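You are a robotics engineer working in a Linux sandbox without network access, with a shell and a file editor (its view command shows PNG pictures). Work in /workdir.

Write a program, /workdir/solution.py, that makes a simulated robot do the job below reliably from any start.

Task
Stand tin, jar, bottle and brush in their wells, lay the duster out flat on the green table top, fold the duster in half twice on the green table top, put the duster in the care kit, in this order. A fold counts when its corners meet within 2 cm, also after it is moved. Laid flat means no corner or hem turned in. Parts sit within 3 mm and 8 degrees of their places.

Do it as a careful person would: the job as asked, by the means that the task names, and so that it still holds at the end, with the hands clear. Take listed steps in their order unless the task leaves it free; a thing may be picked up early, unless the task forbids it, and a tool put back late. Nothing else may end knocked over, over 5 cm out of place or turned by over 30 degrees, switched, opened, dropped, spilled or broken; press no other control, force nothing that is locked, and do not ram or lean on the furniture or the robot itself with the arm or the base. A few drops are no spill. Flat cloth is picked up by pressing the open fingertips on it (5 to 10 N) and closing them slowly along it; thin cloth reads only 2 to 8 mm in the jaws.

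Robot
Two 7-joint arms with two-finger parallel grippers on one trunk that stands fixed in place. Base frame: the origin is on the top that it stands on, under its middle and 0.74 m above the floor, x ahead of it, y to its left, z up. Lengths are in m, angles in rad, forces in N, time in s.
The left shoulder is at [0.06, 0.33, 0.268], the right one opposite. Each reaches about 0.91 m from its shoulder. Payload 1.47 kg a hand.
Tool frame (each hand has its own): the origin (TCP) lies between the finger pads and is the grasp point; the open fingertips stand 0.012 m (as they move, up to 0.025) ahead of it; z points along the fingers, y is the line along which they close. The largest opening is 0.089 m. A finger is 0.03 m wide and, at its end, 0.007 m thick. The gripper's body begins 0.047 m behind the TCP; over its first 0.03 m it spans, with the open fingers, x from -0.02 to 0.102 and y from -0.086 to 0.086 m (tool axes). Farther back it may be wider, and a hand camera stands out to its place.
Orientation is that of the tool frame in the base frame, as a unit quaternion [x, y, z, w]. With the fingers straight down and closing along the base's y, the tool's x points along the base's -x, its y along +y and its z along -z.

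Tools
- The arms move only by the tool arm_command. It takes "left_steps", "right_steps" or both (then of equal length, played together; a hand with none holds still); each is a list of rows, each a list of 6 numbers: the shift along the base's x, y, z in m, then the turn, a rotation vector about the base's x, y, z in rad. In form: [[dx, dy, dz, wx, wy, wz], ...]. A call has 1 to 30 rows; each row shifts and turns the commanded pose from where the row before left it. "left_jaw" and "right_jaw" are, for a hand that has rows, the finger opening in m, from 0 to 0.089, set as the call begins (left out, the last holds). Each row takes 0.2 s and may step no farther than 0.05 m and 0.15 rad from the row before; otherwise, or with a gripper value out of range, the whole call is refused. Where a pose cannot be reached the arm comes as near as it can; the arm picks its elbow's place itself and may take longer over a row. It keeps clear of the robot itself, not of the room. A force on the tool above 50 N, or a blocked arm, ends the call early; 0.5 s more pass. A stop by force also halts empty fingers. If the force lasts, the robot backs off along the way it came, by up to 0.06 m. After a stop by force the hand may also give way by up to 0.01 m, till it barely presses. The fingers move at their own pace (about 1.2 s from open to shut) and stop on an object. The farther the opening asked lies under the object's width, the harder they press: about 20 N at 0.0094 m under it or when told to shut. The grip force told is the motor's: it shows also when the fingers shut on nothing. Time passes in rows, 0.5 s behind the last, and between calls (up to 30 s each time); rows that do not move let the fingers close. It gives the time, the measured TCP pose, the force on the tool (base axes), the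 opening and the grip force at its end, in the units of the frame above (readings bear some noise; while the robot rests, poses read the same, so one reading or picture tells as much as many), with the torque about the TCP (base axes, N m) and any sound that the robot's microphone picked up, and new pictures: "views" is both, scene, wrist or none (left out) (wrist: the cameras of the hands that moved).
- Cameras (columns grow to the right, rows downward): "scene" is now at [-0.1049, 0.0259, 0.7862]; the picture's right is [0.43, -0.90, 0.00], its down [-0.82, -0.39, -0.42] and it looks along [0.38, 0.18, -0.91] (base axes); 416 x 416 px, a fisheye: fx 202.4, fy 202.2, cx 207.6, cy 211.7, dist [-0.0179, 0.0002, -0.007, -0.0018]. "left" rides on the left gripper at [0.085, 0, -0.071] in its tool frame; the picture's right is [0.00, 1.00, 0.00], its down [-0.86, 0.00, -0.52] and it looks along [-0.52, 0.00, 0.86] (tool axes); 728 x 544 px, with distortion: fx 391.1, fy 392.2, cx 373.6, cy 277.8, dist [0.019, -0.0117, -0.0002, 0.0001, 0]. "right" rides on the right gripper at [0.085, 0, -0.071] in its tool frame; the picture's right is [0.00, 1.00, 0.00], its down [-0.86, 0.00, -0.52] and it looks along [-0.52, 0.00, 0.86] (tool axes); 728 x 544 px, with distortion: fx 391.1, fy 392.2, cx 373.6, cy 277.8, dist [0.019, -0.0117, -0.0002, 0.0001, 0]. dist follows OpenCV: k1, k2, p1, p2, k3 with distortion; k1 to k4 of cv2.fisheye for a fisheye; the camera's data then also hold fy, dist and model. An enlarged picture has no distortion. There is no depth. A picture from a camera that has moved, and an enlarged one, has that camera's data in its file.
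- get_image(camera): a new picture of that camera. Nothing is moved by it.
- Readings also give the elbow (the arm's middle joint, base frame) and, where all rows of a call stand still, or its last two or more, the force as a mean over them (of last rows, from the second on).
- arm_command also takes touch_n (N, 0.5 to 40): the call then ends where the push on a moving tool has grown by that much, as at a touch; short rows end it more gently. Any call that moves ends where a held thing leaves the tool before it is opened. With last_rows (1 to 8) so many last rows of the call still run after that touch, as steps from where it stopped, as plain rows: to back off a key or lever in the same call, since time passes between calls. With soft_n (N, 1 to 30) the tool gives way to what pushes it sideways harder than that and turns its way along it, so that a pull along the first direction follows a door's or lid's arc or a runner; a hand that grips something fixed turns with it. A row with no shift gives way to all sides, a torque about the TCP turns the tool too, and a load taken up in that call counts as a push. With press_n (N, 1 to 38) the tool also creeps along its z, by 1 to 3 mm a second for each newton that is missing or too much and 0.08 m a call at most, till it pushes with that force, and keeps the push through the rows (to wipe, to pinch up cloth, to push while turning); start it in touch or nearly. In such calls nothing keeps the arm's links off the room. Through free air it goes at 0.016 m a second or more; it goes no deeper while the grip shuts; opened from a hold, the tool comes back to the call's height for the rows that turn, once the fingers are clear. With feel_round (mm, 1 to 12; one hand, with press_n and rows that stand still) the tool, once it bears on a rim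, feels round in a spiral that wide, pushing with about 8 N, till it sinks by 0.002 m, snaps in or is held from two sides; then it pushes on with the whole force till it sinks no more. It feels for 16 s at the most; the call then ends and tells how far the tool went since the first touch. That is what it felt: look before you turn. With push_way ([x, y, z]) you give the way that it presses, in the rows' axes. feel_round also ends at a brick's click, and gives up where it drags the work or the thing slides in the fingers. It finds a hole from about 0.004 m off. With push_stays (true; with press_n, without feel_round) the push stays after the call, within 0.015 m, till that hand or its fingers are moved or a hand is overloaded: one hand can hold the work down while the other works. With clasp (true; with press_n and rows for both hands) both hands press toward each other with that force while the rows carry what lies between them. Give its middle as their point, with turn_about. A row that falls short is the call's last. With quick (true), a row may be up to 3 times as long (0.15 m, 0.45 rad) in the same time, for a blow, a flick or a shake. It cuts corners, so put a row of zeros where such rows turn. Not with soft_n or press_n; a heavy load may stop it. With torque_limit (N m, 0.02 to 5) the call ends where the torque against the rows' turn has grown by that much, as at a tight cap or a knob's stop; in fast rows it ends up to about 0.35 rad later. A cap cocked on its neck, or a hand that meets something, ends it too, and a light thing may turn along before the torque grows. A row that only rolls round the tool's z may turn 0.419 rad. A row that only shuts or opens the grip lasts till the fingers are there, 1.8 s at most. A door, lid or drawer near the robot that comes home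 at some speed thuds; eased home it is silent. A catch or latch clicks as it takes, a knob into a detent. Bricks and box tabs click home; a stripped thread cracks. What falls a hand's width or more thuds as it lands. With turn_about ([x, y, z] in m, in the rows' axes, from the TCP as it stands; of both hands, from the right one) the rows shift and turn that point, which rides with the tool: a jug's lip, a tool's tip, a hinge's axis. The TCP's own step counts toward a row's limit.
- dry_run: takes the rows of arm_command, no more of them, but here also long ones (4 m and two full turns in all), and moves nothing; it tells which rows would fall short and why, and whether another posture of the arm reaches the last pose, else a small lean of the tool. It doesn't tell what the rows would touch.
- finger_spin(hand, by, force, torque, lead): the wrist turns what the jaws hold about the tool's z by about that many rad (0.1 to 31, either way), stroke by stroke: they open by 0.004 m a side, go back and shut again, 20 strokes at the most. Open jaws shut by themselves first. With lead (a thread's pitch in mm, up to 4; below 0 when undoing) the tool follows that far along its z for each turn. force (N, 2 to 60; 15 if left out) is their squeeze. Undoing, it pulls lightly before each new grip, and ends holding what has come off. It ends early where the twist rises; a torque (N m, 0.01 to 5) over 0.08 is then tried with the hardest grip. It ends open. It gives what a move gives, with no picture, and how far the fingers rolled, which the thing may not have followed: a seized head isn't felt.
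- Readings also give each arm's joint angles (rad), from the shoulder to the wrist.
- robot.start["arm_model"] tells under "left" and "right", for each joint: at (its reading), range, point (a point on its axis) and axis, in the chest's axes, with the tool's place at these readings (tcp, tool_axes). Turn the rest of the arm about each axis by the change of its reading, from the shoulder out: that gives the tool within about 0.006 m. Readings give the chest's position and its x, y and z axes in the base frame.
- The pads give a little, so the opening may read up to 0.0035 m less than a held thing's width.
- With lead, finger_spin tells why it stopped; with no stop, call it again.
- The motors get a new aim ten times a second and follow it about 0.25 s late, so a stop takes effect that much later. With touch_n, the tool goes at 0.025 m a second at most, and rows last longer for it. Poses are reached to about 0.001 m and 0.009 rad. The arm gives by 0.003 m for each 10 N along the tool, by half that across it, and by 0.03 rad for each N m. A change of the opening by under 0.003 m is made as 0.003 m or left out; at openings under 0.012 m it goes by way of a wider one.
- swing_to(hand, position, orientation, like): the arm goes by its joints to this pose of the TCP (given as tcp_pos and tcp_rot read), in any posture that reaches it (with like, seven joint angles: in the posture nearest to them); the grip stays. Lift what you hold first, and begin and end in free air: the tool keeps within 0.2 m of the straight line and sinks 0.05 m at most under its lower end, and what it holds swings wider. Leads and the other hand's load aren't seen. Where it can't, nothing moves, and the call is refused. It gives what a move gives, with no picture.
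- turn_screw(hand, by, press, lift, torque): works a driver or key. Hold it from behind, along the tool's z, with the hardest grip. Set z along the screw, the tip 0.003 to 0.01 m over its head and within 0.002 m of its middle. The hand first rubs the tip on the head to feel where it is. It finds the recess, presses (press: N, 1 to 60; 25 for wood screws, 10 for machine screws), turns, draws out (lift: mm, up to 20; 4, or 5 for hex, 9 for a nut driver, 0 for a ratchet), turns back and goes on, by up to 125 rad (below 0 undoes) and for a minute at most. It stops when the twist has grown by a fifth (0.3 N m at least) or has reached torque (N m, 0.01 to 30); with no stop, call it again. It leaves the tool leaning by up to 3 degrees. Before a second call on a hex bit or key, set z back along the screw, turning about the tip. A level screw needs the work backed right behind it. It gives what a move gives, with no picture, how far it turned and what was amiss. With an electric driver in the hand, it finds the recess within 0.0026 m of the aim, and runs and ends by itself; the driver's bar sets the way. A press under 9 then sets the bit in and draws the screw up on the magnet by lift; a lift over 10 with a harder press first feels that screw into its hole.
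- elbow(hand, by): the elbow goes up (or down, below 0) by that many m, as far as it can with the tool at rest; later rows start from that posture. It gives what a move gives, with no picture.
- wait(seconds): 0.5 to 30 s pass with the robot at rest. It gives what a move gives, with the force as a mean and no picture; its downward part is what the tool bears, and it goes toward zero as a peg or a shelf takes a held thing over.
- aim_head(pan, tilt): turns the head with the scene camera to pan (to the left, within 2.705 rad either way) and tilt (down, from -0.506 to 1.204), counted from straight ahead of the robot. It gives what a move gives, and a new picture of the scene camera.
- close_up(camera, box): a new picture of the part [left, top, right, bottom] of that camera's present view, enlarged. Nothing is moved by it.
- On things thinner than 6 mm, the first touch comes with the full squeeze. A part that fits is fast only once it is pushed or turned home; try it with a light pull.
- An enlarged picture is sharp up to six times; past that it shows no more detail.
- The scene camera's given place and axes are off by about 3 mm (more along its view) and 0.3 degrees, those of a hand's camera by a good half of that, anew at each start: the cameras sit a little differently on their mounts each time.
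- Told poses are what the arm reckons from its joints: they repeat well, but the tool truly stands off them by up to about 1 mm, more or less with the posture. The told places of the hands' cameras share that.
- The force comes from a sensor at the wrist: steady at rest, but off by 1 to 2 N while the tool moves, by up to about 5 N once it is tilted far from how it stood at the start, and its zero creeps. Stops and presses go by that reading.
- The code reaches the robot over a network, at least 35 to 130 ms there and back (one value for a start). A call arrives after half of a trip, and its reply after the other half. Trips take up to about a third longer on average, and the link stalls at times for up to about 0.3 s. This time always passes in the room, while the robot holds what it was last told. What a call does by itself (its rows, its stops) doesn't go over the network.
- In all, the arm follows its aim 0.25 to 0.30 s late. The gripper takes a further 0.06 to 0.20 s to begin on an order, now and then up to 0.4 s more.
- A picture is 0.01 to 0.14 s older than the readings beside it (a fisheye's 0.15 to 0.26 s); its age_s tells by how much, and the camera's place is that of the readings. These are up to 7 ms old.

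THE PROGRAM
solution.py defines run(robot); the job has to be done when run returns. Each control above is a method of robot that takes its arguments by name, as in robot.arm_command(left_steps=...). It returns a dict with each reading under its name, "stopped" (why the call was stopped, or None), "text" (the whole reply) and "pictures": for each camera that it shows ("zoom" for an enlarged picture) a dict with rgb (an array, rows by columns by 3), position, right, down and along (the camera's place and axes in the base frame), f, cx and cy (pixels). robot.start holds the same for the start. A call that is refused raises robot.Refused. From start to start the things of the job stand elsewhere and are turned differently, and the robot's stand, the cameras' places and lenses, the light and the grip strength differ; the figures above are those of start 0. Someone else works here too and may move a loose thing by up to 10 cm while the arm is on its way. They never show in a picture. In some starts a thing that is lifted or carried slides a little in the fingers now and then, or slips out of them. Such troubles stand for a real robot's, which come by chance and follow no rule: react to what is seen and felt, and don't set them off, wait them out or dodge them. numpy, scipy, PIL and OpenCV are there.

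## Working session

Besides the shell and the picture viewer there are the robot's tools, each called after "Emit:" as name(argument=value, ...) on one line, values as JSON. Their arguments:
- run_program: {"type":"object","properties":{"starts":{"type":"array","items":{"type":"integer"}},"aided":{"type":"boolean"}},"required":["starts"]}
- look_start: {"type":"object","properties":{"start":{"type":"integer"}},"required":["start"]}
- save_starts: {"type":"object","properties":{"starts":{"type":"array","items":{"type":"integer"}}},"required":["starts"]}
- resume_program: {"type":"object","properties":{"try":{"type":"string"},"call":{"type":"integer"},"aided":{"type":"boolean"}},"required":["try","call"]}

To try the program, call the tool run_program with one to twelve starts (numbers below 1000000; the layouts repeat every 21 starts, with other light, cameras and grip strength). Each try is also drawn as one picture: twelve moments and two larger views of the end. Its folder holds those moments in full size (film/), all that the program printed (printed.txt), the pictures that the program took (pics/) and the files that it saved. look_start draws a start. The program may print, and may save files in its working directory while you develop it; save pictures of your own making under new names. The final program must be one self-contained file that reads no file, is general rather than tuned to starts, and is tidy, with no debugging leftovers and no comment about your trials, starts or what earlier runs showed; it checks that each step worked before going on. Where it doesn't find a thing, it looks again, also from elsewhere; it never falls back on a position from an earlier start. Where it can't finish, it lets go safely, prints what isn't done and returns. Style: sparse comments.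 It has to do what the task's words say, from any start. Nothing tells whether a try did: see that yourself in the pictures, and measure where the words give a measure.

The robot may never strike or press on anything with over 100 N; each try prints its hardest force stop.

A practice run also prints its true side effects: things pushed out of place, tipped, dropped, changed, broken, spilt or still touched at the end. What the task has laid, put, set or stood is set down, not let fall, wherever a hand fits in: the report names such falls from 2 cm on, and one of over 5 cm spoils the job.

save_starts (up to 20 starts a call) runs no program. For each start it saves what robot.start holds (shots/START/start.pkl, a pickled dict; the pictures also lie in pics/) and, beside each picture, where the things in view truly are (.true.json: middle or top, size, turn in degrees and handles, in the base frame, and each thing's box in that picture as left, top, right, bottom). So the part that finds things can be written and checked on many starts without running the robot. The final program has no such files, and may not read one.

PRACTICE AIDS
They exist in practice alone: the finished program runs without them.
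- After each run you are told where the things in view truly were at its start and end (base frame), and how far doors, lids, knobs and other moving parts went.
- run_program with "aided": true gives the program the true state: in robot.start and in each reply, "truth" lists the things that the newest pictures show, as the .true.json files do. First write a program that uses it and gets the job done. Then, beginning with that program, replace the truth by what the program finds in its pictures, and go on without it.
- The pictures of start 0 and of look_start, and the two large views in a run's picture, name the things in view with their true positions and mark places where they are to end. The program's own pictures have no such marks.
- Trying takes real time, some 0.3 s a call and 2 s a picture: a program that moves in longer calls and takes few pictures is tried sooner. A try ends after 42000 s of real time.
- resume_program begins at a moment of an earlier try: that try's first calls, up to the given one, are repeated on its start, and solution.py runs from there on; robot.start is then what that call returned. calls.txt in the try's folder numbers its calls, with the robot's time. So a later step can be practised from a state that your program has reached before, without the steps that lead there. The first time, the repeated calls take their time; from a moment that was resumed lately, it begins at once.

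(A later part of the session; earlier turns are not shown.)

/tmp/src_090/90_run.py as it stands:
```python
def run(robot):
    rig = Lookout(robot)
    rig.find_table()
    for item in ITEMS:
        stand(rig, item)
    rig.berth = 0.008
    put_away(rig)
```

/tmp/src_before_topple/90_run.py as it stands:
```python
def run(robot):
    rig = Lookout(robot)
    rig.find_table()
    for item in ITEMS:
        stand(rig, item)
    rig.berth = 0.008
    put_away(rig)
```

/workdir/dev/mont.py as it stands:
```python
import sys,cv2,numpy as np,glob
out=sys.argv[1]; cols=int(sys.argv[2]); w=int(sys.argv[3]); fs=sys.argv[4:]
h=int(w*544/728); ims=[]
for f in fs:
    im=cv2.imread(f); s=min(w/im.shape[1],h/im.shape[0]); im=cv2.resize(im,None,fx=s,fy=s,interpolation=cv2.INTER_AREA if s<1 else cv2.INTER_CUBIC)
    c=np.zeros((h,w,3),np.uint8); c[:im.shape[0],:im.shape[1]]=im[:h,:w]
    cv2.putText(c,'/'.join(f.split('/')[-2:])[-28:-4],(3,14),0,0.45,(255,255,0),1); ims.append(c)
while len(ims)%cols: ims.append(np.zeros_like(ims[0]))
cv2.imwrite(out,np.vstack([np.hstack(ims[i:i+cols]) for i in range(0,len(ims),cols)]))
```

```bash
cd /workdir && python dev/mont.py viz/m.png 4 480 runs/138_*/rec/{077_left,088_left,110_left,132_left,160_left,168_left,176_left,206_left,230_left,246_left,250_left,260_left}.png; grep -A1 "get_image" runs/138_*/trace.txt | grep -A1 "^\[\(77\|88\|99\|110\|121\|132\) " | grep cloth;  grep -v "^      q\|get_image\|cloth \[\|^## " runs/138_*/trace.txt | grep -A7 "^\[238 " | cut -c1-200
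```

```text
      cloth [[0.323, -0.028, 0.002], [0.326, 0.257, 0.001], [0.324, 0.262, 0.002], [0.327, -0.025, 0.01]] open 0.51 top 0.013 {}
      cloth [[0.622, 0.022, -0.008], [0.334, 0.027, 0.001], [0.33, 0.026, 0.002], [0.622, 0.027, -0.002]] open 0.5 top 0.008 {}
      cloth [[0.624, 0.024, -0.01], [0.335, 0.025, 0.001], [0.331, 0.023, 0.002], [0.624, 0.029, -0.003]] open 0.49 top 0.009 {}
      cloth [[0.622, 0.023, -0.019], [0.338, 0.019, 0.001], [0.334, 0.017, 0.002], [0.623, 0.027, -0.011]] open 0.51 top 0.009 {}
      cloth [[0.62, 0.022, -0.02], [0.339, 0.018, 0.001], [0.335, 0.016, 0.002], [0.623, 0.026, -0.013]] open 0.5 top 0.009 {}
      cloth [[0.623, 0.024, -0.014], [0.338, 0.017, 0.001], [0.334, 0.015, 0.002], [0.624, 0.028, -0.006]] open 0.5 top 0.009 {}
[238 t=985.9 848s] arm_command {} L n=1 p=[0.3704, -0.1059, 0.1752] F=[-0.3, -4.4, 1.1] o=0.0035/27.0 R n=1 p=[0.3675, -0.2104, 0.1776] F=[0.0, 4.5, 0.5] o=0.0029/28.0
[239 t=987.0 858s] elbow {'by': 0.0308} L n=0 p=[0.3703, -0.1059, 0.175] F=[-0.1, -4.5, 1.1] o=0.0035/28.0
[240 t=988.3 870s] arm_command {} L n=3 p=[0.416, -0.1073, 0.1655] F=[-0.4, -4.5, 1.1] o=0.0035/27.7 R n=3 p=[0.4145, -0.2123, 0.1689] F=[0.0, 4.3, 0.5] o=0.0029/28.4
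[244 t=991.5 901s] arm_command {} L n=10 p=[0.5108, -0.1081, 0.0836] F=[-0.3, -1.1, 1.1] o=0.0035/27.8 R n=10 p=[0.5119, -0.2162, 0.0857] F=[-0.2, 1.4, 0.6] o=0.0029/28.2
[248 t=993.5 921s] arm_command {} L n=4 p=[0.5212, -0.1087, 0.0443] F=[0.1, 0.0, 1.9] o=0.0035/27.8 R n=4 p=[0.5221, -0.2158, 0.0449] F=[-0.2, 0.5, 1.3] o=0.0029/28.0
[252 t=996.2 940s] arm_command {'left_jaw': 0.022, 'right_jaw': 0.022} L n=8 p=[0.5217, -0.0846, 0.1299] F=[-0.4, -0.6, 1.6] o=0.0215/0.1 R n=8 p=[0.5234, -0.2404, 0.1307] F=[0.1, 0.4, 0.3] o=0.022/0.
[254 t=999.0 944s] arm_command {} R n=9 p=[0.3299, -0.3854, 0.3294] F=[0.4, 0.2, 0.1] o=0.022/0.1
[255 t=1003.9 948s] arm_command {'left_jaw': 0.089} L n=20 p=[0.4229, -0.1444, 0.2047] F=[-0.3, -0.2, 1.6] o=0.0887/0.1
```

View /workdir/viz/m.png

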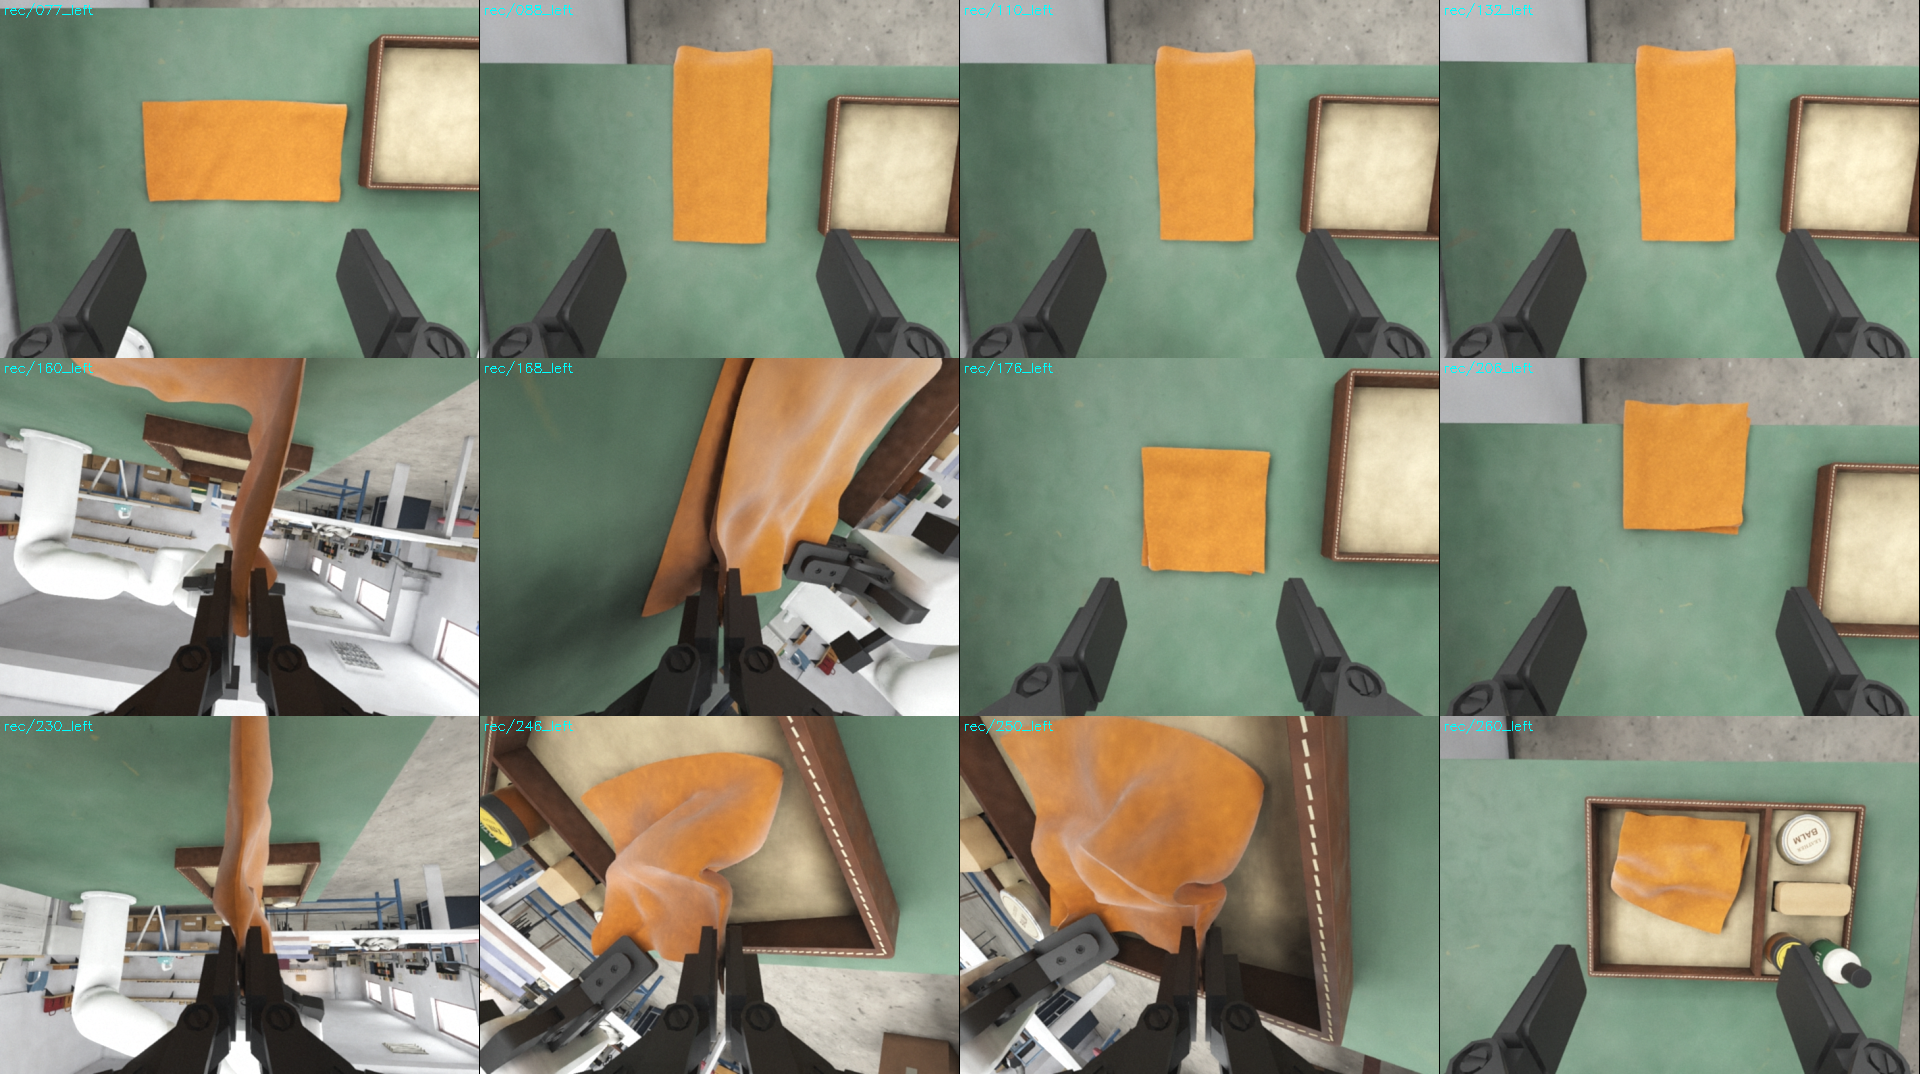

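```bash
cd /workdir && python dev/mont.py viz/m.png 3 640 runs/138_*/rec/{234_left,242_left,246_left,235_right,243_right,247_right}.png; grep "^## c[0-9]" runs/138_*/trace.txt | tail -5
```

```text
## c3 n 231 [[474,35,170],[474,43,158],[475,37,160],[475,25,155]] tips [[475,146,150],[472,59,153]] [35,29] 0.171
## c6 n 235 [[402,-130,273],[403,-125,260],[403,-130,263],[404,-143,262]] tips [[404,-31,250],[402,-112,250]] [35,29] 0.273
## c9 n 243 [[413,-219,172],[413,-215,159],[413,-220,162],[411,-233,161]] tips [[414,-120,145],[413,-201,148]] [35,29] 0.172
## c12 n 247 [[508,-221,90],[505,-218,76],[503,-222,81],[493,-229,83]] tips [[509,-122,63],[510,-204,64]] [35,29] 0.09
## c15 n 251 [[518,-220,50],[514,-216,37],[511,-219,42],[501,-224,45]] tips [[519,-122,24],[520,-204,24]] [35,29] 0.05
```

View /workdir/viz/m.png

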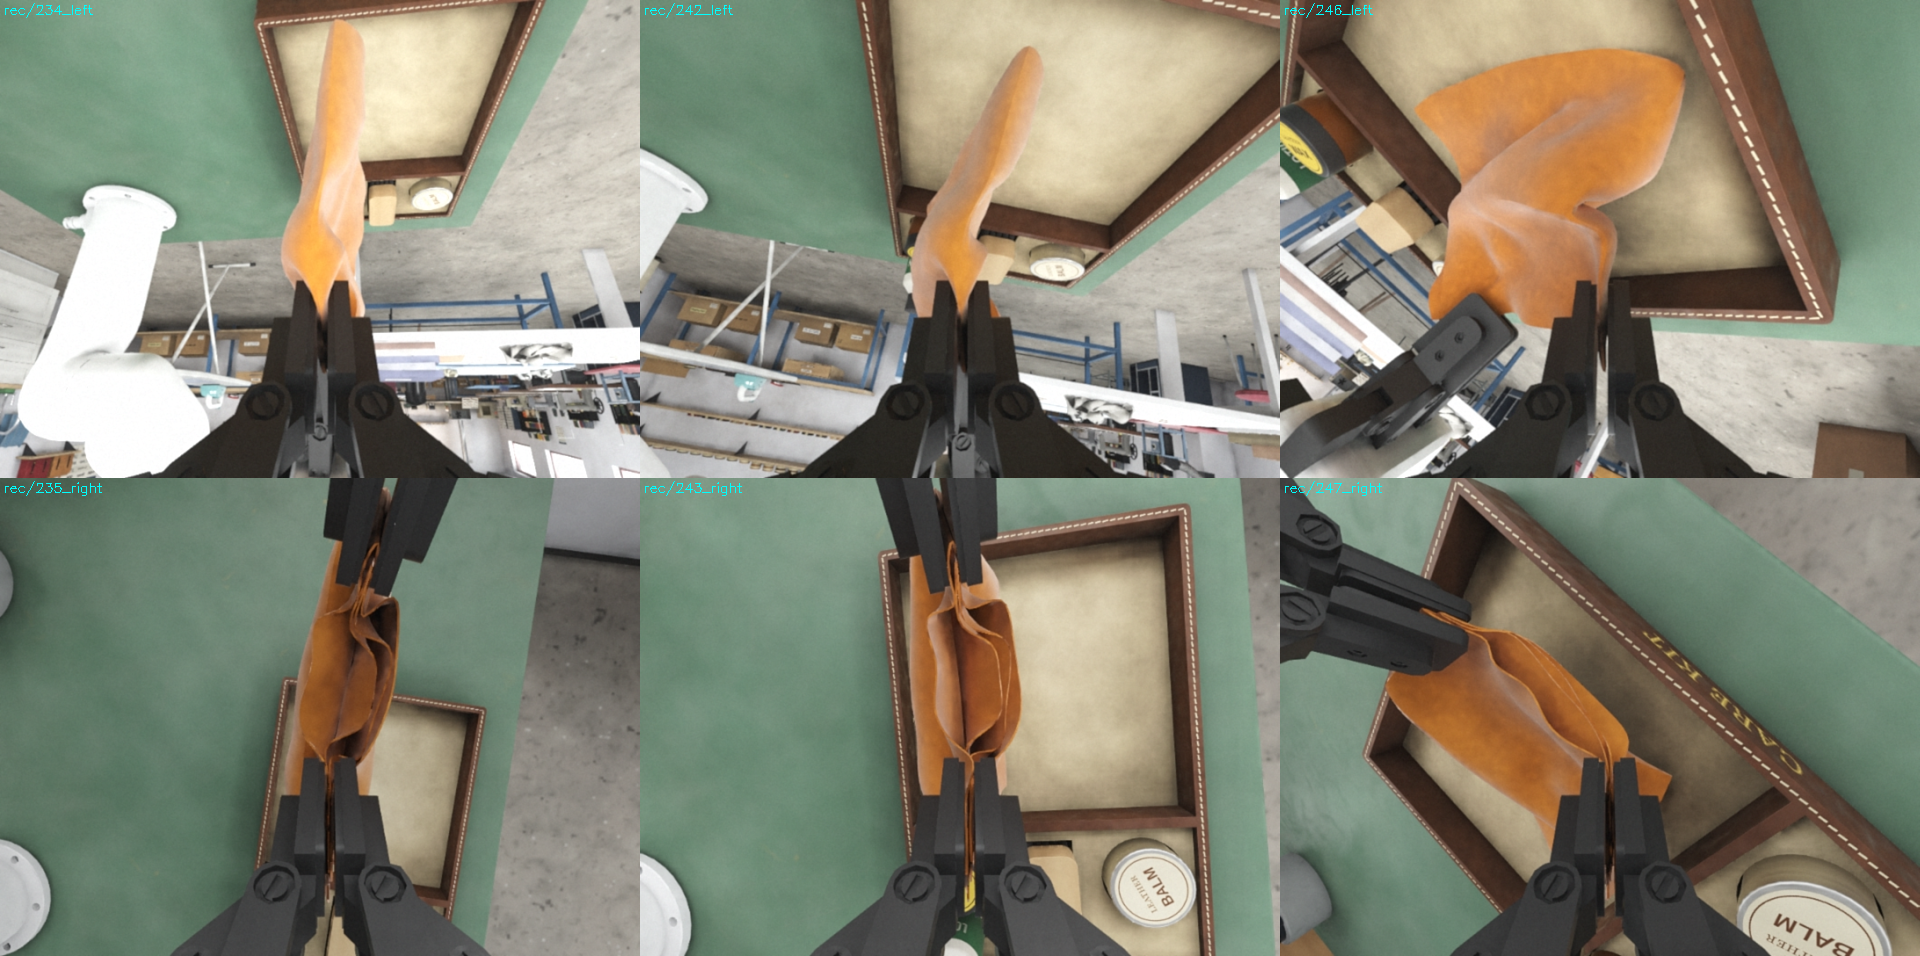

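```bash
cd /workdir && wc -l src/*.py && cat src/85_fold.py
```

```text
   113 src/10_head.py
   143 src/20_arm.py
   284 src/30_rig.py
   175 src/40_view.py
   156 src/45_models.py
   156 src/50_lookout.py
    86 src/55_toppled.py
   366 src/60_items.py
   166 src/65_outline.py
   276 src/70_hands.py
   271 src/80_flatten.py
   261 src/85_fold.py
    27 src/90_run.py
  2480 total
# ---------------------------------------------------------------- folding and packing

OVERHANG, BITE, SCOOP_JAW = 0.019, 0.024, 0.088
# The way of the lower fingertip out from under the cloth, as (distance outward, height).
LEAVE = ((0, 0), (0, 0), (0.008, 0.003), (0.016, 0.007), (0.024, 0.013), (0.031, 0.022), (0.033, 0.04), (0.033, 0.08))
# Leans of a folding hand at the start, on top and at the end; the flatter the hand, the less the cloth is strained.
LEANS = {"left": ((0.8, 1.1, 0.8), (0.8, 0.95, 0.7), (0.8, 0.8, 0.6), (0.7, 0.75, 0.55), (0.62, 0.65, 0.48), (0.55, 0.55, 0.4)),
         "right": ((0.8, 1.1, 0.8), (0.8, 1.1, 0.6), (0.8, 1.0, 0.42), (0.7, 0.9, 0.7), (0.7, 0.9, 0.42), (0.56, 0.7, 0.4))}
# How a packing hand ends: its lean, and how much of the way it has rolled from hanging cloth to lying cloth.
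ENDINGS = ((0.58, 0.88), (0.5, 0.88), (0.58, 0.7), (0.5, 0.7), (0.42, 0.88), (0.42, 0.7), (0.68, 0.7), (0.5, 0.55), (0.34, 0.65))


class Spoilt(Retry):
    """The duster has to be laid flat again."""


class Piece:
    """The duster, flat or folded, as a rectangle with a side that is to face away from the robot."""

    def __init__(self, rig, outline, yaw):
        self.rig, self.area, self.lengths = rig, outline.area, None
        self.note(outline, yaw)

    def note(self, outline, yaw):
        """Its left and right side are measured from their near ends, as the far ones may droop over the table's edge."""
        frame = outline.frame()
        far_right, far_left, near_left, near_right = np.roll(frame, -(frame @ heading(yaw - np.pi / 4)).argmax(), 0)
        nears, sides = np.array([near_left, near_right]), np.array([far_left - near_left, far_right - near_right])
        if self.lengths is None:
            self.lengths = np.linalg.norm(sides, axis=1, keepdims=True)
        self.outline, self.ways = outline, unit(sides)
        self.middles, self.yaw = nears + self.ways * self.lengths / 2, angle_of(self.ways.sum(0))

    def look(self, yaw):
        outline = overlook(self.rig, 0.25 + self.lengths.max() / 2)
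        if not 0.84 < outline.area / self.area < 1.1:
            raise Spoilt("the duster got rumpled")
        self.note(outline, yaw)

    def bring_to_edge(self, length, y, back):
        """Slide it till its far side juts out a little over the table's edge."""
        for play in (0.004, 0.004, 0.004, 0.005, 0.007, 0.009):
            ends = self.middles + self.ways * length / 2
            yaw, jut = wrap(angle_of(ends[0] - ends[1]) - np.pi / 2), ends[:, 0] - self.rig.edge
            if abs(yaw) < 0.08 and np.abs(jut - OVERHANG).max() < play and abs(ends[:, 1].mean() - y) < 2 * play:
                return
            lag = 0.015 * yaw + np.clip(2 * yaw, -0.027, 0.027)
            start, goal = np.r_[ends.mean(0), yaw], np.array([self.rig.edge + OVERHANG, y, -lag])
            if not slide(self.rig, *(np.r_[placed([-back, 0], place), place[2]] for place in (start, goal))):
                raise Spoilt("no hand can slide the duster")
            self.rig.cloth, self.yaw = placed([-length / 2, 0], goal)[None], 0.0
            self.look(0.0)
        raise Spoilt("the duster does not stay at the table's edge")


def scooping(hand, point, tilt, yaw, opening=0.0, roll=0.0, pitch=0.0):
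    """Fingers that lean in from the hand's own side, with the tip of the lower one at a point."""
    sign = SIGN[hand]
    R = turned(yaw * UP) @ turned([0, pitch, 0]) @ turned([-sign * tilt, 0, 0]) @ down(np.pi * (sign > 0) - sign * roll)
    return point - tip_length(opening) * R[:, 2] + opening / 2 * np.sign(R[2, 1]) * R[:, 1], R


def arc(angle, roundness):
    """A point of the way over a fold: a gable (roundness 1) suits limp cloth, a circle (2) a stiff sheet."""
    return heading(angle) / np.linalg.norm(heading(angle), roundness)


def leaving(p, R):
    """Poses that draw parting fingers out from under the cloth."""
    p, out = p + 0.01 * np.sign(R[2, 1]) * R[:, 1], unit(at(-R[:, 2], 0.0))
    return [(p + distance * out + z * UP, R) for distance, z in LEAVE]


def slip_out(rig, hands):
    rig.glide({hand: leaving(*rig.aims[hand]) for hand in hands}, {hand: 0.022 for hand in hands})


class Scoop:
    """A hold that leaves no crease: one finger goes under a corner that juts out over the table's far edge.
    The cloth curves up into the fingers, so on a narrow piece the hands have to close in on each other."""

    def __init__(self, rig, hand, middle, way, tilt, narrow):
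        self.rig, self.hand, self.way, self.tilt = rig, hand, way, tilt
        self.out, self.yaw, self.give = SIGN[hand] * perp(way), -0.13 * SIGN[hand], 0.0065 if narrow else 0.001
        self.pivot = middle - BITE * self.out
        self.reach = (rig.edge + 0.02 - self.pivot[0]) / way[0]
        self.point = self.pivot + self.reach * way - self.give * self.out
        spot = self.point + self.give * self.out * (0.2 if hand == "left" else 1)
        low = max(0.012 - SCOOP_JAW * np.sin(tilt), -0.04 if hand == "left" else -0.046)
        # Outward, ahead, up and the opening: the finger follows a drooping corner out as it lifts it.
        way = ((0.042 + 0.02 * narrow, 0, 0.04, SCOOP_JAW), (0.042, 0, low, SCOOP_JAW), (0, 0, low, SCOOP_JAW),
               (0.006, 0.005, -0.02, SCOOP_JAW), (0.001, 0.001, -0.004, SCOOP_JAW), (0, 0, -0.001, 0.045), (0, 0, 0.002, 0.006))
        self.jaws = [jaw for *_, jaw in way]
        self.poses = [scooping(hand, at(spot + [x, SIGN[hand] * y], z), tilt, self.yaw, jaw) for y, x, z, jaw in way]

    def errand(self, poses):
        lifted = scooping(self.hand, at(self.point - 0.002 * self.way, 0.012), self.tilt, self.yaw)
        return Errand(self.rig, self.hand, [self.poses[0], lifted] + poses + leaving(*poses[-1])[-3:], SCOOP_JAW, True, self.poses[1:3])

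    def folding(self, tilts, pitch, top, slack, roundness):
        """The errand that turns the corner over, onto the other end of its side, by a way that neither pulls nor pushes the rest."""
        poses = []
        for t in np.linspace(0, 1, 13)[1:]:
            along, rise = arc(np.pi * t, roundness)
            inward = self.give * (1 - 0.4 * t) + slack * np.sin(np.pi * t)
            point = at(self.pivot + self.reach * along * self.way - inward * self.out,
                       (0.006 + (top - 0.006) * t) * (1 - rise) + (self.reach + 0.002) * rise)
            tilt = np.interp(t, [0, 0.4, 0.55, 0.8], np.array(tilts)[[0, 1, 1, 2]])
            yaw = self.yaw + 2 * t * (angle_of(self.way) - self.yaw)
            poses.append(scooping(self.hand, point, tilt, yaw, roll=np.pi * t, pitch=pitch * t))
        return self.errand(poses)

    def packing(self, here, there, way, top, tilt, share):
        """The errand that lets the packet hang from its far side and draws it into the tray, away from the robot or toward it."""
        def pose(place, x, z, roll, tilt):
            inward = 0.012 * (self.tilt - tilt) * SIGN[self.hand]
            return scooping(self.hand, at(placed([x, y - inward], place), z), tilt, self.yaw + place[2] - here[2], roll=roll)

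        x, y = local(self.point, here)
        length, foot, poses = x + SIDE / 4, -SIDE / 4, []
        for angle in np.array([1, 2, 3]) * np.pi / 6:
            along, rise = arc(angle, 1.5)
            poses.append(pose(here, foot + length * along, 0.006 + length * rise, angle, self.tilt))
        poses += [pose(here + t * (there - here), foot + t * (way * (foot - 0.006) - foot), 0.25, np.pi / 2, tilt if t else self.tilt)
                  for t in np.arange(4) / 3]
        for angle in np.arange(5, -1, -1) * np.pi / 10:
            along, rise = arc(angle, 1.8)
            poses.append(pose(there, way * (foot - 0.006 + (length + 0.006) * along), top * (1 - rise) + (length + 0.01) * rise,
                              np.pi / 2 - way * share * (np.pi / 2 - angle), tilt))
        return self.errand(poses)

    def take(self):
        rig, hand = self.rig, self.hand
        stops = [{hand: pose} for pose in self.poses]
        if play(rig, *stops[1:3], step=0.02, touch_n=10)["stopped"]:
            rig.edges.append(rig.edge + 0.004)
            rig.move(hand, *self.poses[0])
            return False
        play(rig, *stops[3:-2], step=0.012)
        for stop, jaw in zip(stops[-2:], self.jaws[-2:]):
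            play(rig, stop, step=0.008, jaws={hand: jaw})
        rig.set_jaws({hand: 0.0})
        return holding(rig, hand)


def take_across(rig, piece, plans):
    """Take the corners, play the errands and let go. False if the hands cannot get there."""
    errands = [errand for _, errand in plans]
    if not get_ready(rig, errands):
        return False
    check_unmoved(rig, "left", piece.outline)
    if all(scoop.take() for scoop, _ in plans[::-1]):
        play(rig, stops_of(errands)[2], step=0.004)
        squeeze(rig, weak_gaps(rig, HANDS))
    if not all(holding(rig, hand) for hand in HANDS):
        slip_out(rig, [hand for hand in HANDS if rig.opening(hand) < 0.02] or HANDS[1:])
        raise Retry("the duster's corner is not between the fingers")
    convey(rig, *stops_of(errands)[3:-3], step=0.02)
    slip_out(rig, HANDS)
    return True


def fold_plans(rig, first, middles, ways):
    """Pairs of holds and errands that fold the far end onto the near one, the flattest hands first."""
    bulge, *course = (0.001, 0.013, 0.011, 1.3) if first else (0.003, 0.015, 0.002, 1.5)
    for skipped in (0, 3, 5):
        plans = []
        for hand, middle, way in zip(HANDS, middles + bulge * ways, ways):
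            scoops = ((Scoop(rig, hand, middle, way, tilts[0], not first), tilts, pitch)
                      for tilts in LEANS[hand][skipped:] for pitch in (0.35, 0.5, 0.2))
            options = ((scoop, scoop.folding(tilts, pitch, *course)) for scoop, tilts, pitch in scoops)
            plans += itertools.islice((plan for plan in options if plan[1].postures), 1)
        if len(plans) < 2:
            return
        yield plans


def pack_plans(rig, middles, ways):
    """Pairs of holds and errands that take the packet into the tray, the gentlest first."""
    here, there = np.r_[middles.mean(0), angle_of(ways.sum(0))], np.r_[placed(TRAY, rig.kit), wrap(4 * rig.kit[2]) / 4]
    scoops = [Scoop(rig, hand, middle, way, 0.8, True) for hand, middle, way in zip(HANDS, middles, ways)]
    for top, way in itertools.product((0.024, 0.03), (1, -1)):
        options = []
        for scoop in scoops:
            plans = ((scoop, scoop.packing(here, there, way, top, *ending)) for ending in ENDINGS)
            options.append(list(itertools.islice((plan for plan in plans if plan[1].postures), 3)))
        yield from itertools.product(*options)


def work_from_edge(rig, piece, size, lanes, back, planner):
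    """Slide the piece to the table's edge, in the first lane where the arms have room, and play the first plan that they can."""
    def roomy(y):
        middles = np.array([[rig.edge + OVERHANG - size[0] / 2, y + sign * size[1] / 2] for sign in (1, -1)])
        return any(planner(middles, np.eye(2)[[0, 0]]))

    piece.bring_to_edge(size[0], next((y for y in lanes if roomy(y - 0.006) and roomy(y + 0.006)), lanes[0]), back)
    for leeway in (0.0, 0.005):
        if rig.eased(leeway, lambda: any(take_across(rig, piece, plans) for plans in planner(piece.middles, piece.ways))):
            return
    raise Retry("the hands have no room to move the duster")


def fold(rig, piece, side, first):
    lanes = lane(rig, rig.table[3] - 0.39) + np.array([0, 0.008, -0.008, 0.016, 0.03]) if first else lane(rig) - np.array([0.02, 0, 0.04])
    work_from_edge(rig, piece, (side, side if first else side / 2), lanes, 0.06 if first else 0.1, functools.partial(fold_plans, rig, first))
    rig.cloth = (piece.middles - piece.ways * side / 4).mean(0)[None]


def pack(rig, piece, side):
    """Carry the folded duster by the side where its layers end, so that they stay together."""
    lanes = lane(rig) + np.array([-0.02, 0, 0.02, 0.04])
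    work_from_edge(rig, piece, (side / 2, side / 2), lanes, side / 4, functools.partial(pack_plans, rig))
    rig.cloth = placed(TRAY, rig.kit)[None]


def persist(rig, piece, step, *arguments):
    """Try a step again for as long as the duster keeps its shape."""
    for _ in range(3):
        try:
            return step(rig, piece, *arguments)
        except Spoilt:
            raise
        except Retry as trouble:
            print(trouble)
            release(rig)
            piece.look(piece.yaw)
    raise Spoilt("the step keeps failing")


def is_folded(outline, size, play):
    """Whether the outline is a full rectangle of this size; layers that miss each other make it larger."""
    excess = outline.size() - size
    return -0.014 < excess.min() and excess.max() < play and outline.area > 0.88 * np.prod(size)


def put_away(rig):
    """Lay the duster flat, fold it twice and pack it; after a poor fold, begin again."""
    rig.berth = 0.008
    for attempt in range(12):
        try:
            if "left" not in rig.mounts and rig.park("right"):
                rig.calibrate("left", np.array([min(rig.kit[0], 0.4), max(rig.kit[1] + 0.06, -0.1)]))
            outline = flatten(rig, anew=attempt > 0)
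            side, play = np.median(outline.widths()), 0.014 + 0.0005 * attempt
            # A quarter turn to the left before each next step brings the open corners to the far right.
            for first, yaw, size in ((True, 0.0, [side / 2, side]), (False, -np.pi / 2, [side / 2, side / 2])):
                persist(rig, Piece(rig, outline, yaw), fold, side, first)
                outline = measure(rig, 0.25 + size[1] / 2)
                if not is_folded(outline, size, play):
                    raise Spoilt("the duster's corners do not meet")
            persist(rig, Piece(rig, outline, -np.pi / 2), pack, side)
            outline = measure(rig, 0.32)
            if is_folded(outline, size, play + 0.002) and box(TRAY_HALF + 0.002, TRAY)(local(outline.rim, rig.kit)).all():
                return
            print("the duster does not lie folded in the tray")
        except Retry as trouble:
            print(trouble)
            release(rig)
    raise GiveUp("the duster does not lie folded in the kit")
```

```bash
cd /workdir && cat src/80_flatten.py src/90_run.py
```

```text
# ---------------------------------------------------------------- laying the duster flat

SIGN = {"left": 1, "right": -1}
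SPAN, HANG = 0.214, 0.25


def lane(rig, least=0.12):
    """The middle of the free strip of table beside the kit."""
    edge = placed(KIT_HALF * np.array([[1, 1], [1, -1], [-1, 1], [-1, -1]]), rig.kit)[:, 1].max()
    return max(edge + SIDE / 2 + 0.025, least)


class Grip:
    """A pinch in the midst of the cloth; the ridge that it raises runs along out."""

    force, low, clear, jaw = 9, 0.016, 0.36, 0.06

    def __init__(self, point, yaw):
        self.point, self.yaw, self.out = point, yaw, heading(yaw)

    def approach(self, rig, hand):
        return [level(rig, hand, at(self.point, z), self.yaw, opening)
                for z, opening in ((0.06, self.jaw), (self.low, self.jaw), (0.035, 0.0))]


class Hold(Grip):
    """A pinch across a corner. Its ridge keeps the tip from drooping, so that it does not land tucked under."""

    force, low, clear, jaw = 8, 0.008, 0.2, 0.046

    def __init__(self, corner, flip):
        depth = np.interp(np.degrees(corner.angle), [50, 90, 140], [0.048, 0.041, 0.03])
        super().__init__(corner.point + depth * corner.inward, angle_of(-corner.inward) + flip * np.pi)
        self.out = -corner.inward


def holds_at(corner):
    return [Hold(corner, flip) for flip in (0, 1)]


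class Lay:
    """The way of two hands that hang the cloth from a corner each and draw it onto the table, the same face up.
    Toward the robot it is drawn in over the table's far edge, which turns out what is tucked under."""

    def __init__(self, rig, corners, margin):
        across = corners["left"].point - corners["right"].point
        self.rig, self.width = rig, norm(across)
        self.centre, self.turn = corners["right"].point + across / 2, wrap(np.pi / 2 - angle_of(across))
        self.way = np.sign(sum(corner.inward for corner in corners.values()) @ perp(across))
        self.hang, self.end = (HANG, rig.table[1] - margin) if self.way > 0 else (rig.table[1] - 0.06, rig.table[1] - 0.265)

    def out(self, hand):
        return unit([self.way, SIGN[hand]])

    def pose(self, hand, hold, share, centre, z, span):
        change = self.turn + wrap(angle_of(self.out(hand)) - angle_of(hold.out) - self.turn)
        point = centre + SIGN[hand] * span / 2 * heading(np.pi / 2 - (1 - share) * self.turn)
        return (leaning if z > 0.05 else level)(self.rig, hand, at(point, z), hold.yaw + share * change)

    def lift(self, hand, hold):
        hang, span = np.array([self.hang, lane(self.rig)]), np.clip(self.width - 0.095, 0.1, 0.2)
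        return [self.pose(hand, hold, share, self.centre + (hang - self.centre) * share ** 2, z, span)
                for share, z in ((0.1, 0.17), (0.55, 0.27), (1, 0.3))]

    def draw(self, hand, hold, span, wipe):
        edge = self.rig.table[1]
        path = ((edge + 0.015, 0.29), (edge + 0.015, 0.14), (edge - 0.1, 0.045)) if wipe else ((self.hang, 0.26),)
        return [self.pose(hand, hold, 1, np.array([x, lane(self.rig)]), z, span)
                for x, z in path + ((self.end + 0.012 * self.way, 0.03), (self.end, 0.008))]

    def errand(self, hand, hold):
        poses = hold.approach(self.rig, hand) + self.lift(hand, hold) + self.draw(hand, hold, SPAN, self.way < 0)
        aside = at(0.024 * self.out(hand) + [0.02 * self.way, 0], 0.0)
        poses += [(poses[-1][0] + aside + z * UP, poses[-1][1]) for z in (0.0, 0.08)]
        return Errand(self.rig, hand, poses, hold.jaw, True)


def lays(rig, pair, margin):
    """The ways to lay the cloth from this pair of corners, the best first."""
    choices = [dict(zip(HANDS, pair[::order])) for order in (1, -1)]
    for lay, corners in sorted(((Lay(rig, corners, margin), corners) for corners in choices), key=lambda c: abs(c[0].turn) + 0.6 * c[0].way):
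        if abs(lay.turn) < 2.3:
            options = [[(hold, lay.errand(hand, hold)) for hold in holds_at(corners[hand])] for hand in HANDS]
            for (left, first), (right, second) in itertools.product(*options):
                yield lay, dict(zip(HANDS, (left, right))), [first, second]


def spread(rig, pair, crumpled):
    """Hang the cloth from two corners and draw it onto the table. False if the hands cannot get at them."""
    for lay, holds, errands in lays(rig, pair, 0.12 if crumpled else 0.085):
        if get_ready(rig, errands):
            break
    else:
        return False
    print('lay', lay.way, lay.way, round(lay.turn, 2), f'{np.degrees(lay.turn):.0f}')
    take_up(rig, errands, Hold.force)
    convey(rig, *stops_of(errands)[3:7])
    span = tighten(rig, norm(holds["left"].point - holds["right"].point) - 0.025, SPAN)
    wipe = lay.way < 0 and all(holding(rig, hand) for hand in HANDS) and any(firm(rig, hand) for hand in HANDS)
    print('span', round(span, 3), wipe, [(rig.opening(h), rig.state[h + '_finger_force']) for h in HANDS])
    convey(rig, *(dict(zip(HANDS, poses)) for poses in zip(*(lay.draw(hand, holds[hand], span, wipe) for hand in HANDS))))
    unpinch(rig, {hand: lay.out(hand) for hand in HANDS}, Hold.jaw + 0.002, 6, np.array([-0.02, 0.0]) if lay.way < 0 else np.zeros(2))
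    return True


def draw_out(rig, holds, ways):
    """Hang the cloth from one of these holds and draw it onto the table. False if no hand can get at any."""
    far, near = rig.table[1] - 0.1, rig.table[1] - 0.33
    for way, hand, hold in itertools.product(ways, HANDS[::-1], holds):
        start, end = (near - 0.03, far) if way > 0 else (far, near)
        yaw = hold.yaw + wrap(angle_of([way, 0]) - angle_of(hold.out))
        poses = hold.approach(rig, hand) + [leaning(rig, hand, at(hold.point, hold.clear), hold.yaw)]
        poses += [leaning(rig, hand, np.array([start, lane(rig), z]), yaw) for z in (0.42, 0.35)]
        poses += [level(rig, hand, np.array([end + t * way, lane(rig), z]), yaw)
                  for t, z in ((0.012, 0.03), (0, 0.008), (0.03, 0.008), (0.03, 0.09))]
        errands = [Errand(rig, hand, poses, hold.jaw)]
        if get_ready(rig, errands):
            take_up(rig, errands, hold.force)
            convey(rig, *stops_of(errands)[3:-2])
            unpinch(rig, {hand: np.array([way, 0.0])}, hold.jaw, 6)
            rig.cloth = np.array([[(far + near) / 2, lane(rig)]])
            return True
    return False


def fetch(rig, outline):
    """Take the cloth wherever the fingers fit, and draw it onto the free part of the table."""
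    points = outline.points[outline.depth[outline.mask] > 0.015]
    points = points[points[:, 0] < rig.table[1] - 0.05]
    picks = points[rig.chance.permutation(len(points))[:24]]
    return any(draw_out(rig, [Grip(point, rig.kit[2] + k * np.pi / 2) for k in range(4)], (1, -1)) for point in picks)


def promise(outline, a, b, held):
    """How likely two corners of the outline are neighbouring corners of the cloth, or lead to them."""
    fit = np.interp(norm(a.point - b.point), [0.13, 0.22, SIDE - 0.02, SIDE + 0.012, SIDE + 0.04], [0.0, 0.5, 1.0, 1.0, 0.0])
    again = sum(any(norm(corner.point - point) < 0.07 for point in held) for corner in (a, b))
    worth = (1.0, 0.9, 0.6 if outline.share > 0.9 else 0.2)[again]
    return a.quality * b.quality * worth * fit * np.interp(outline.waviness(a, b), [0.008, 0.03], [1.0, 0.7])


def home(rig):
    return np.array([rig.edge - 0.165, lane(rig) + 0.01, 0.0])


def square_up(rig, middle, yaw):
    """Slide the cloth till its side that faces yaw lies along the table's far edge, turning it clear of the kit."""
    if abs(yaw) < 0.1 and norm(middle - home(rig)[:2]) < 0.012:
        return True
    turning = [[max(rig.edge - 0.205, 0.378), lane(rig) + 0.04, yaw * share] for share in (1, 0.5, 0)] * bool(abs(yaw) > 0.4)
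    stops = [np.r_[middle, yaw], *turning, home(rig)]
    if not (slide(rig, *stops) or turning and all(slide(rig, *leg) for leg in (stops[:3], stops[2:]))):
        return False
    rig.cloth = home(rig)[None, :2]
    return True


def wipe_hem(rig, middle, yaw):
    """Slide a hem out over the table's far edge and back, which turns out what is tucked under it."""
    start = home(rig) - [0.03, 0, 0]
    return square_up(rig, middle, yaw) and slide(rig, start, start + [0.12, 0, 0], start - [0.01, 0, 0])


def bend_back(rig, outline):
    """A corner that stands up springs back when pressed: pinch it and bend it over the other way."""
    shortfalls = outline.shortfalls()
    corner = outline.frame()[shortfalls.argmax()]
    out = unit(corner - outline.centre)
    hinge = corner - max(shortfalls.max(), 0.0205) * out
    way = ((0, 0.06, 0.044), (0, 0.007, 0.044), (-0.004, 0.02, 0), (-0.03, 0.05, 0), (-0.06, 0.052, 0), (-0.09, 0.035, 0),
           (-0.06, 0.052, 0), (-0.03, 0.05, 0), (0.002, 0.018, 0))
    for hand, yaw in itertools.product(HANDS, angle_of(out) + np.array([1, -1]) * np.pi / 2):
        R = down(yaw, pitch_for(rig, hand, at(hinge, 0.0), yaw))
        errands = [Errand(rig, hand, [tip_pose(at(hinge + t * out, z), R, opening) for t, z, opening in way], 0.044)]
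        if get_ready(rig, errands):
            descend(rig, stops_of(errands)[2])
            for jaw in (0.005, 0.0):
                rig.set_jaws({hand: jaw})
            if holding(rig, hand):
                convey(rig, *stops_of(errands)[3:], step=0.02)
            rig.set_jaws({hand: 0.04})
            rig.shift(hand, 0.06 * UP, step=0.02)
            return True
    return False


def suspect_hem(outline, wiped):
    """The way that a hem faces under which cloth may be tucked, or None. A corner is wiped with the hem that ends there on the right."""
    def fresh(yaw, spread):
        return (np.abs(wrap(yaw - wiped)) > spread).all()

    _, yaws, gaps = outline.gaps()
    hems = [(gap, yaw) for gap, yaw in zip(gaps, yaws) if fresh(yaw, 0.7) and gap > max(0.0008, 0.5 * gaps.max())]
    hems = hems if outline.widths().min() < 0.277 else []
    corners = [(shortfall, angle_of(point - outline.centre)) for shortfall, point in zip(outline.shortfalls(), outline.frame())]
    corners = [(shortfall, way) for shortfall, way in corners if shortfall > 0.0065 and fresh(way, 1.2)]
    if corners and not (hems and max(hems)[0] > 0.002):
        return yaws[np.abs(wrap(yaws - max(corners)[1] - np.pi / 4)).argmin()]
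    return max(hems)[1] if hems else None


def tidy(rig, outline, patience):
    """Turn out the hems and corners of a cloth that lies nearly flat; gives its outline and whether it is flat now."""
    wiped, bends = np.zeros(0), 0
    while outline.share > 0.86 and np.abs(outline.size() - SIDE + 0.006).max() < 0.032:
        yaw = suspect_hem(outline, wiped)
        if yaw is not None:
            if not wipe_hem(rig, outline.gaps()[0], yaw):
                break
            wiped = np.r_[wiped - yaw, 0.0]
        elif outline.shortfalls().max() > 0.0135:
            if bends > 1 or not bend_back(rig, outline):
                break
            bends += 1
        else:
            return outline, outline.share > 0.955 and outline.widths().min() > 0.275 - 0.002 * patience
        outline = measure(rig, 0.46)
    return outline, False


def lay_anew(rig, outline, held, one_handed):
    """Hang the cloth from its best corners and lay it down; gives the points where it was let go."""
    if box(KIT_HALF)(local(outline.points, rig.kit)).mean() > 0.3 and fetch(rig, outline):
        return []
    pairs = [(promise(outline, *pair, held) * rig.chance.uniform(0.85, 1.0), pair)
             for pair in itertools.combinations(outline.corners, 2)]
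    pairs = [pair for score, pair in sorted(pairs, key=lambda entry: -entry[0]) if score > 0]
    if pairs and outline.share > 0.75:
        outline, pairs = bring_near(rig, outline, pairs[0])
    if not one_handed and any(spread(rig, pair, outline.share < 0.6) for pair in pairs[:5]):
        return [tips(rig, hand)[:2] for hand in HANDS]
    corners = sorted(outline.corners, key=lambda corner: -corner.quality ** 2 * norm(corner.point - outline.centre)
                     * rig.chance.uniform(0.8, 1.0))
    if not any(draw_out(rig, holds_at(corner), (1, -1) if corner.inward[0] < 0 else (-1, 1)) for corner in corners):
        fetch(rig, outline)
    return []


def bring_near(rig, outline, pair):
    """Slide the cloth till these corners are on the robot's side; gives its outline and pairs, that pair first."""
    points = np.array([corner.point for corner in pair])
    away = perp(unit(points[0] - points[1]))
    away *= np.sign(away @ (outline.centre - points[0]))
    start = np.r_[points.mean(0) + 0.135 * away, angle_of(away)]
    if abs(start[2]) > 0.3 or norm(start[:2] - home(rig)[:2]) > 0.04:
        if outline.inside(start[:2]) > 0.04 and square_up(rig, start[:2], start[2]):
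            outline, points = overlook(rig), placed(local(points, start), home(rig))
    pairs = [pair for pair in itertools.combinations(outline.corners, 2) if promise(outline, *pair, []) > 0]
    return outline, sorted(pairs, key=lambda pair: cdist([corner.point for corner in pair], points).min(0).sum())


def flatten(rig, anew=False):
    """Gives the outline of the duster, laid flat; with anew it is laid afresh, however it lies."""
    best, stalls, held, near_misses = 0.0, 0, [], 0
    for _ in range(40):
        try:
            outline = overlook(rig)
            if not anew and outline.share > 0.86:
                outline, flat = tidy(rig, outline, min(near_misses, 4))
                if flat:
                    return outline
                near_misses, held = near_misses + (outline.share > 0.96), []
            best, stalls = (outline.share, 0) if outline.share > best + 0.05 else (best, stalls + 1)
            anew, held = False, lay_anew(rig, outline, held, outline.share < 0.28 or stalls > 3 and outline.share < 0.6)
            best *= bool(held)
        except Retry as trouble:
            print(trouble)
            release(rig)
    raise GiveUp("the duster is not laid flat")


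def check_wells(rig):
    """See that every item still stands in its well, and stand again any that does not."""
    doubtful, spot = ITEMS, placed(INSERT / 2, rig.kit)
    for turn in (0.0, 1.2, -1.2):
        if doubtful:
            view = rig.outlook("right", at(spot, 0.19), down(rig.arms["right"].bearing(spot) + turn))
            doubtful = [item for item in doubtful if not seated(rig, item, view)]
    for item in doubtful:
        stand(rig, item)


def run(robot):
    rig = Lookout(robot)
    steps = {"finding the table": rig.find_table}
    steps |= {f"the {item.name} in its well": functools.partial(stand, rig, item) for item in ITEMS}
    steps |= {"checking the wells": functools.partial(check_wells, rig),
              "the duster laid flat, folded twice and put in the kit": functools.partial(put_away, rig),
              "the last check of the wells": functools.partial(check_wells, rig)}
    try:
        for name in list(steps):
            steps[name]()
            del steps[name]
    except (GiveUp, Retry) as trouble:
        print(f"Stopped: {trouble}. Not done: {'; '.join(steps)}.")
    for clear in [functools.partial(release, rig)] + [functools.partial(rig.park, hand) for hand in HANDS]:
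        with contextlib.suppress(Retry):
            clear()
```

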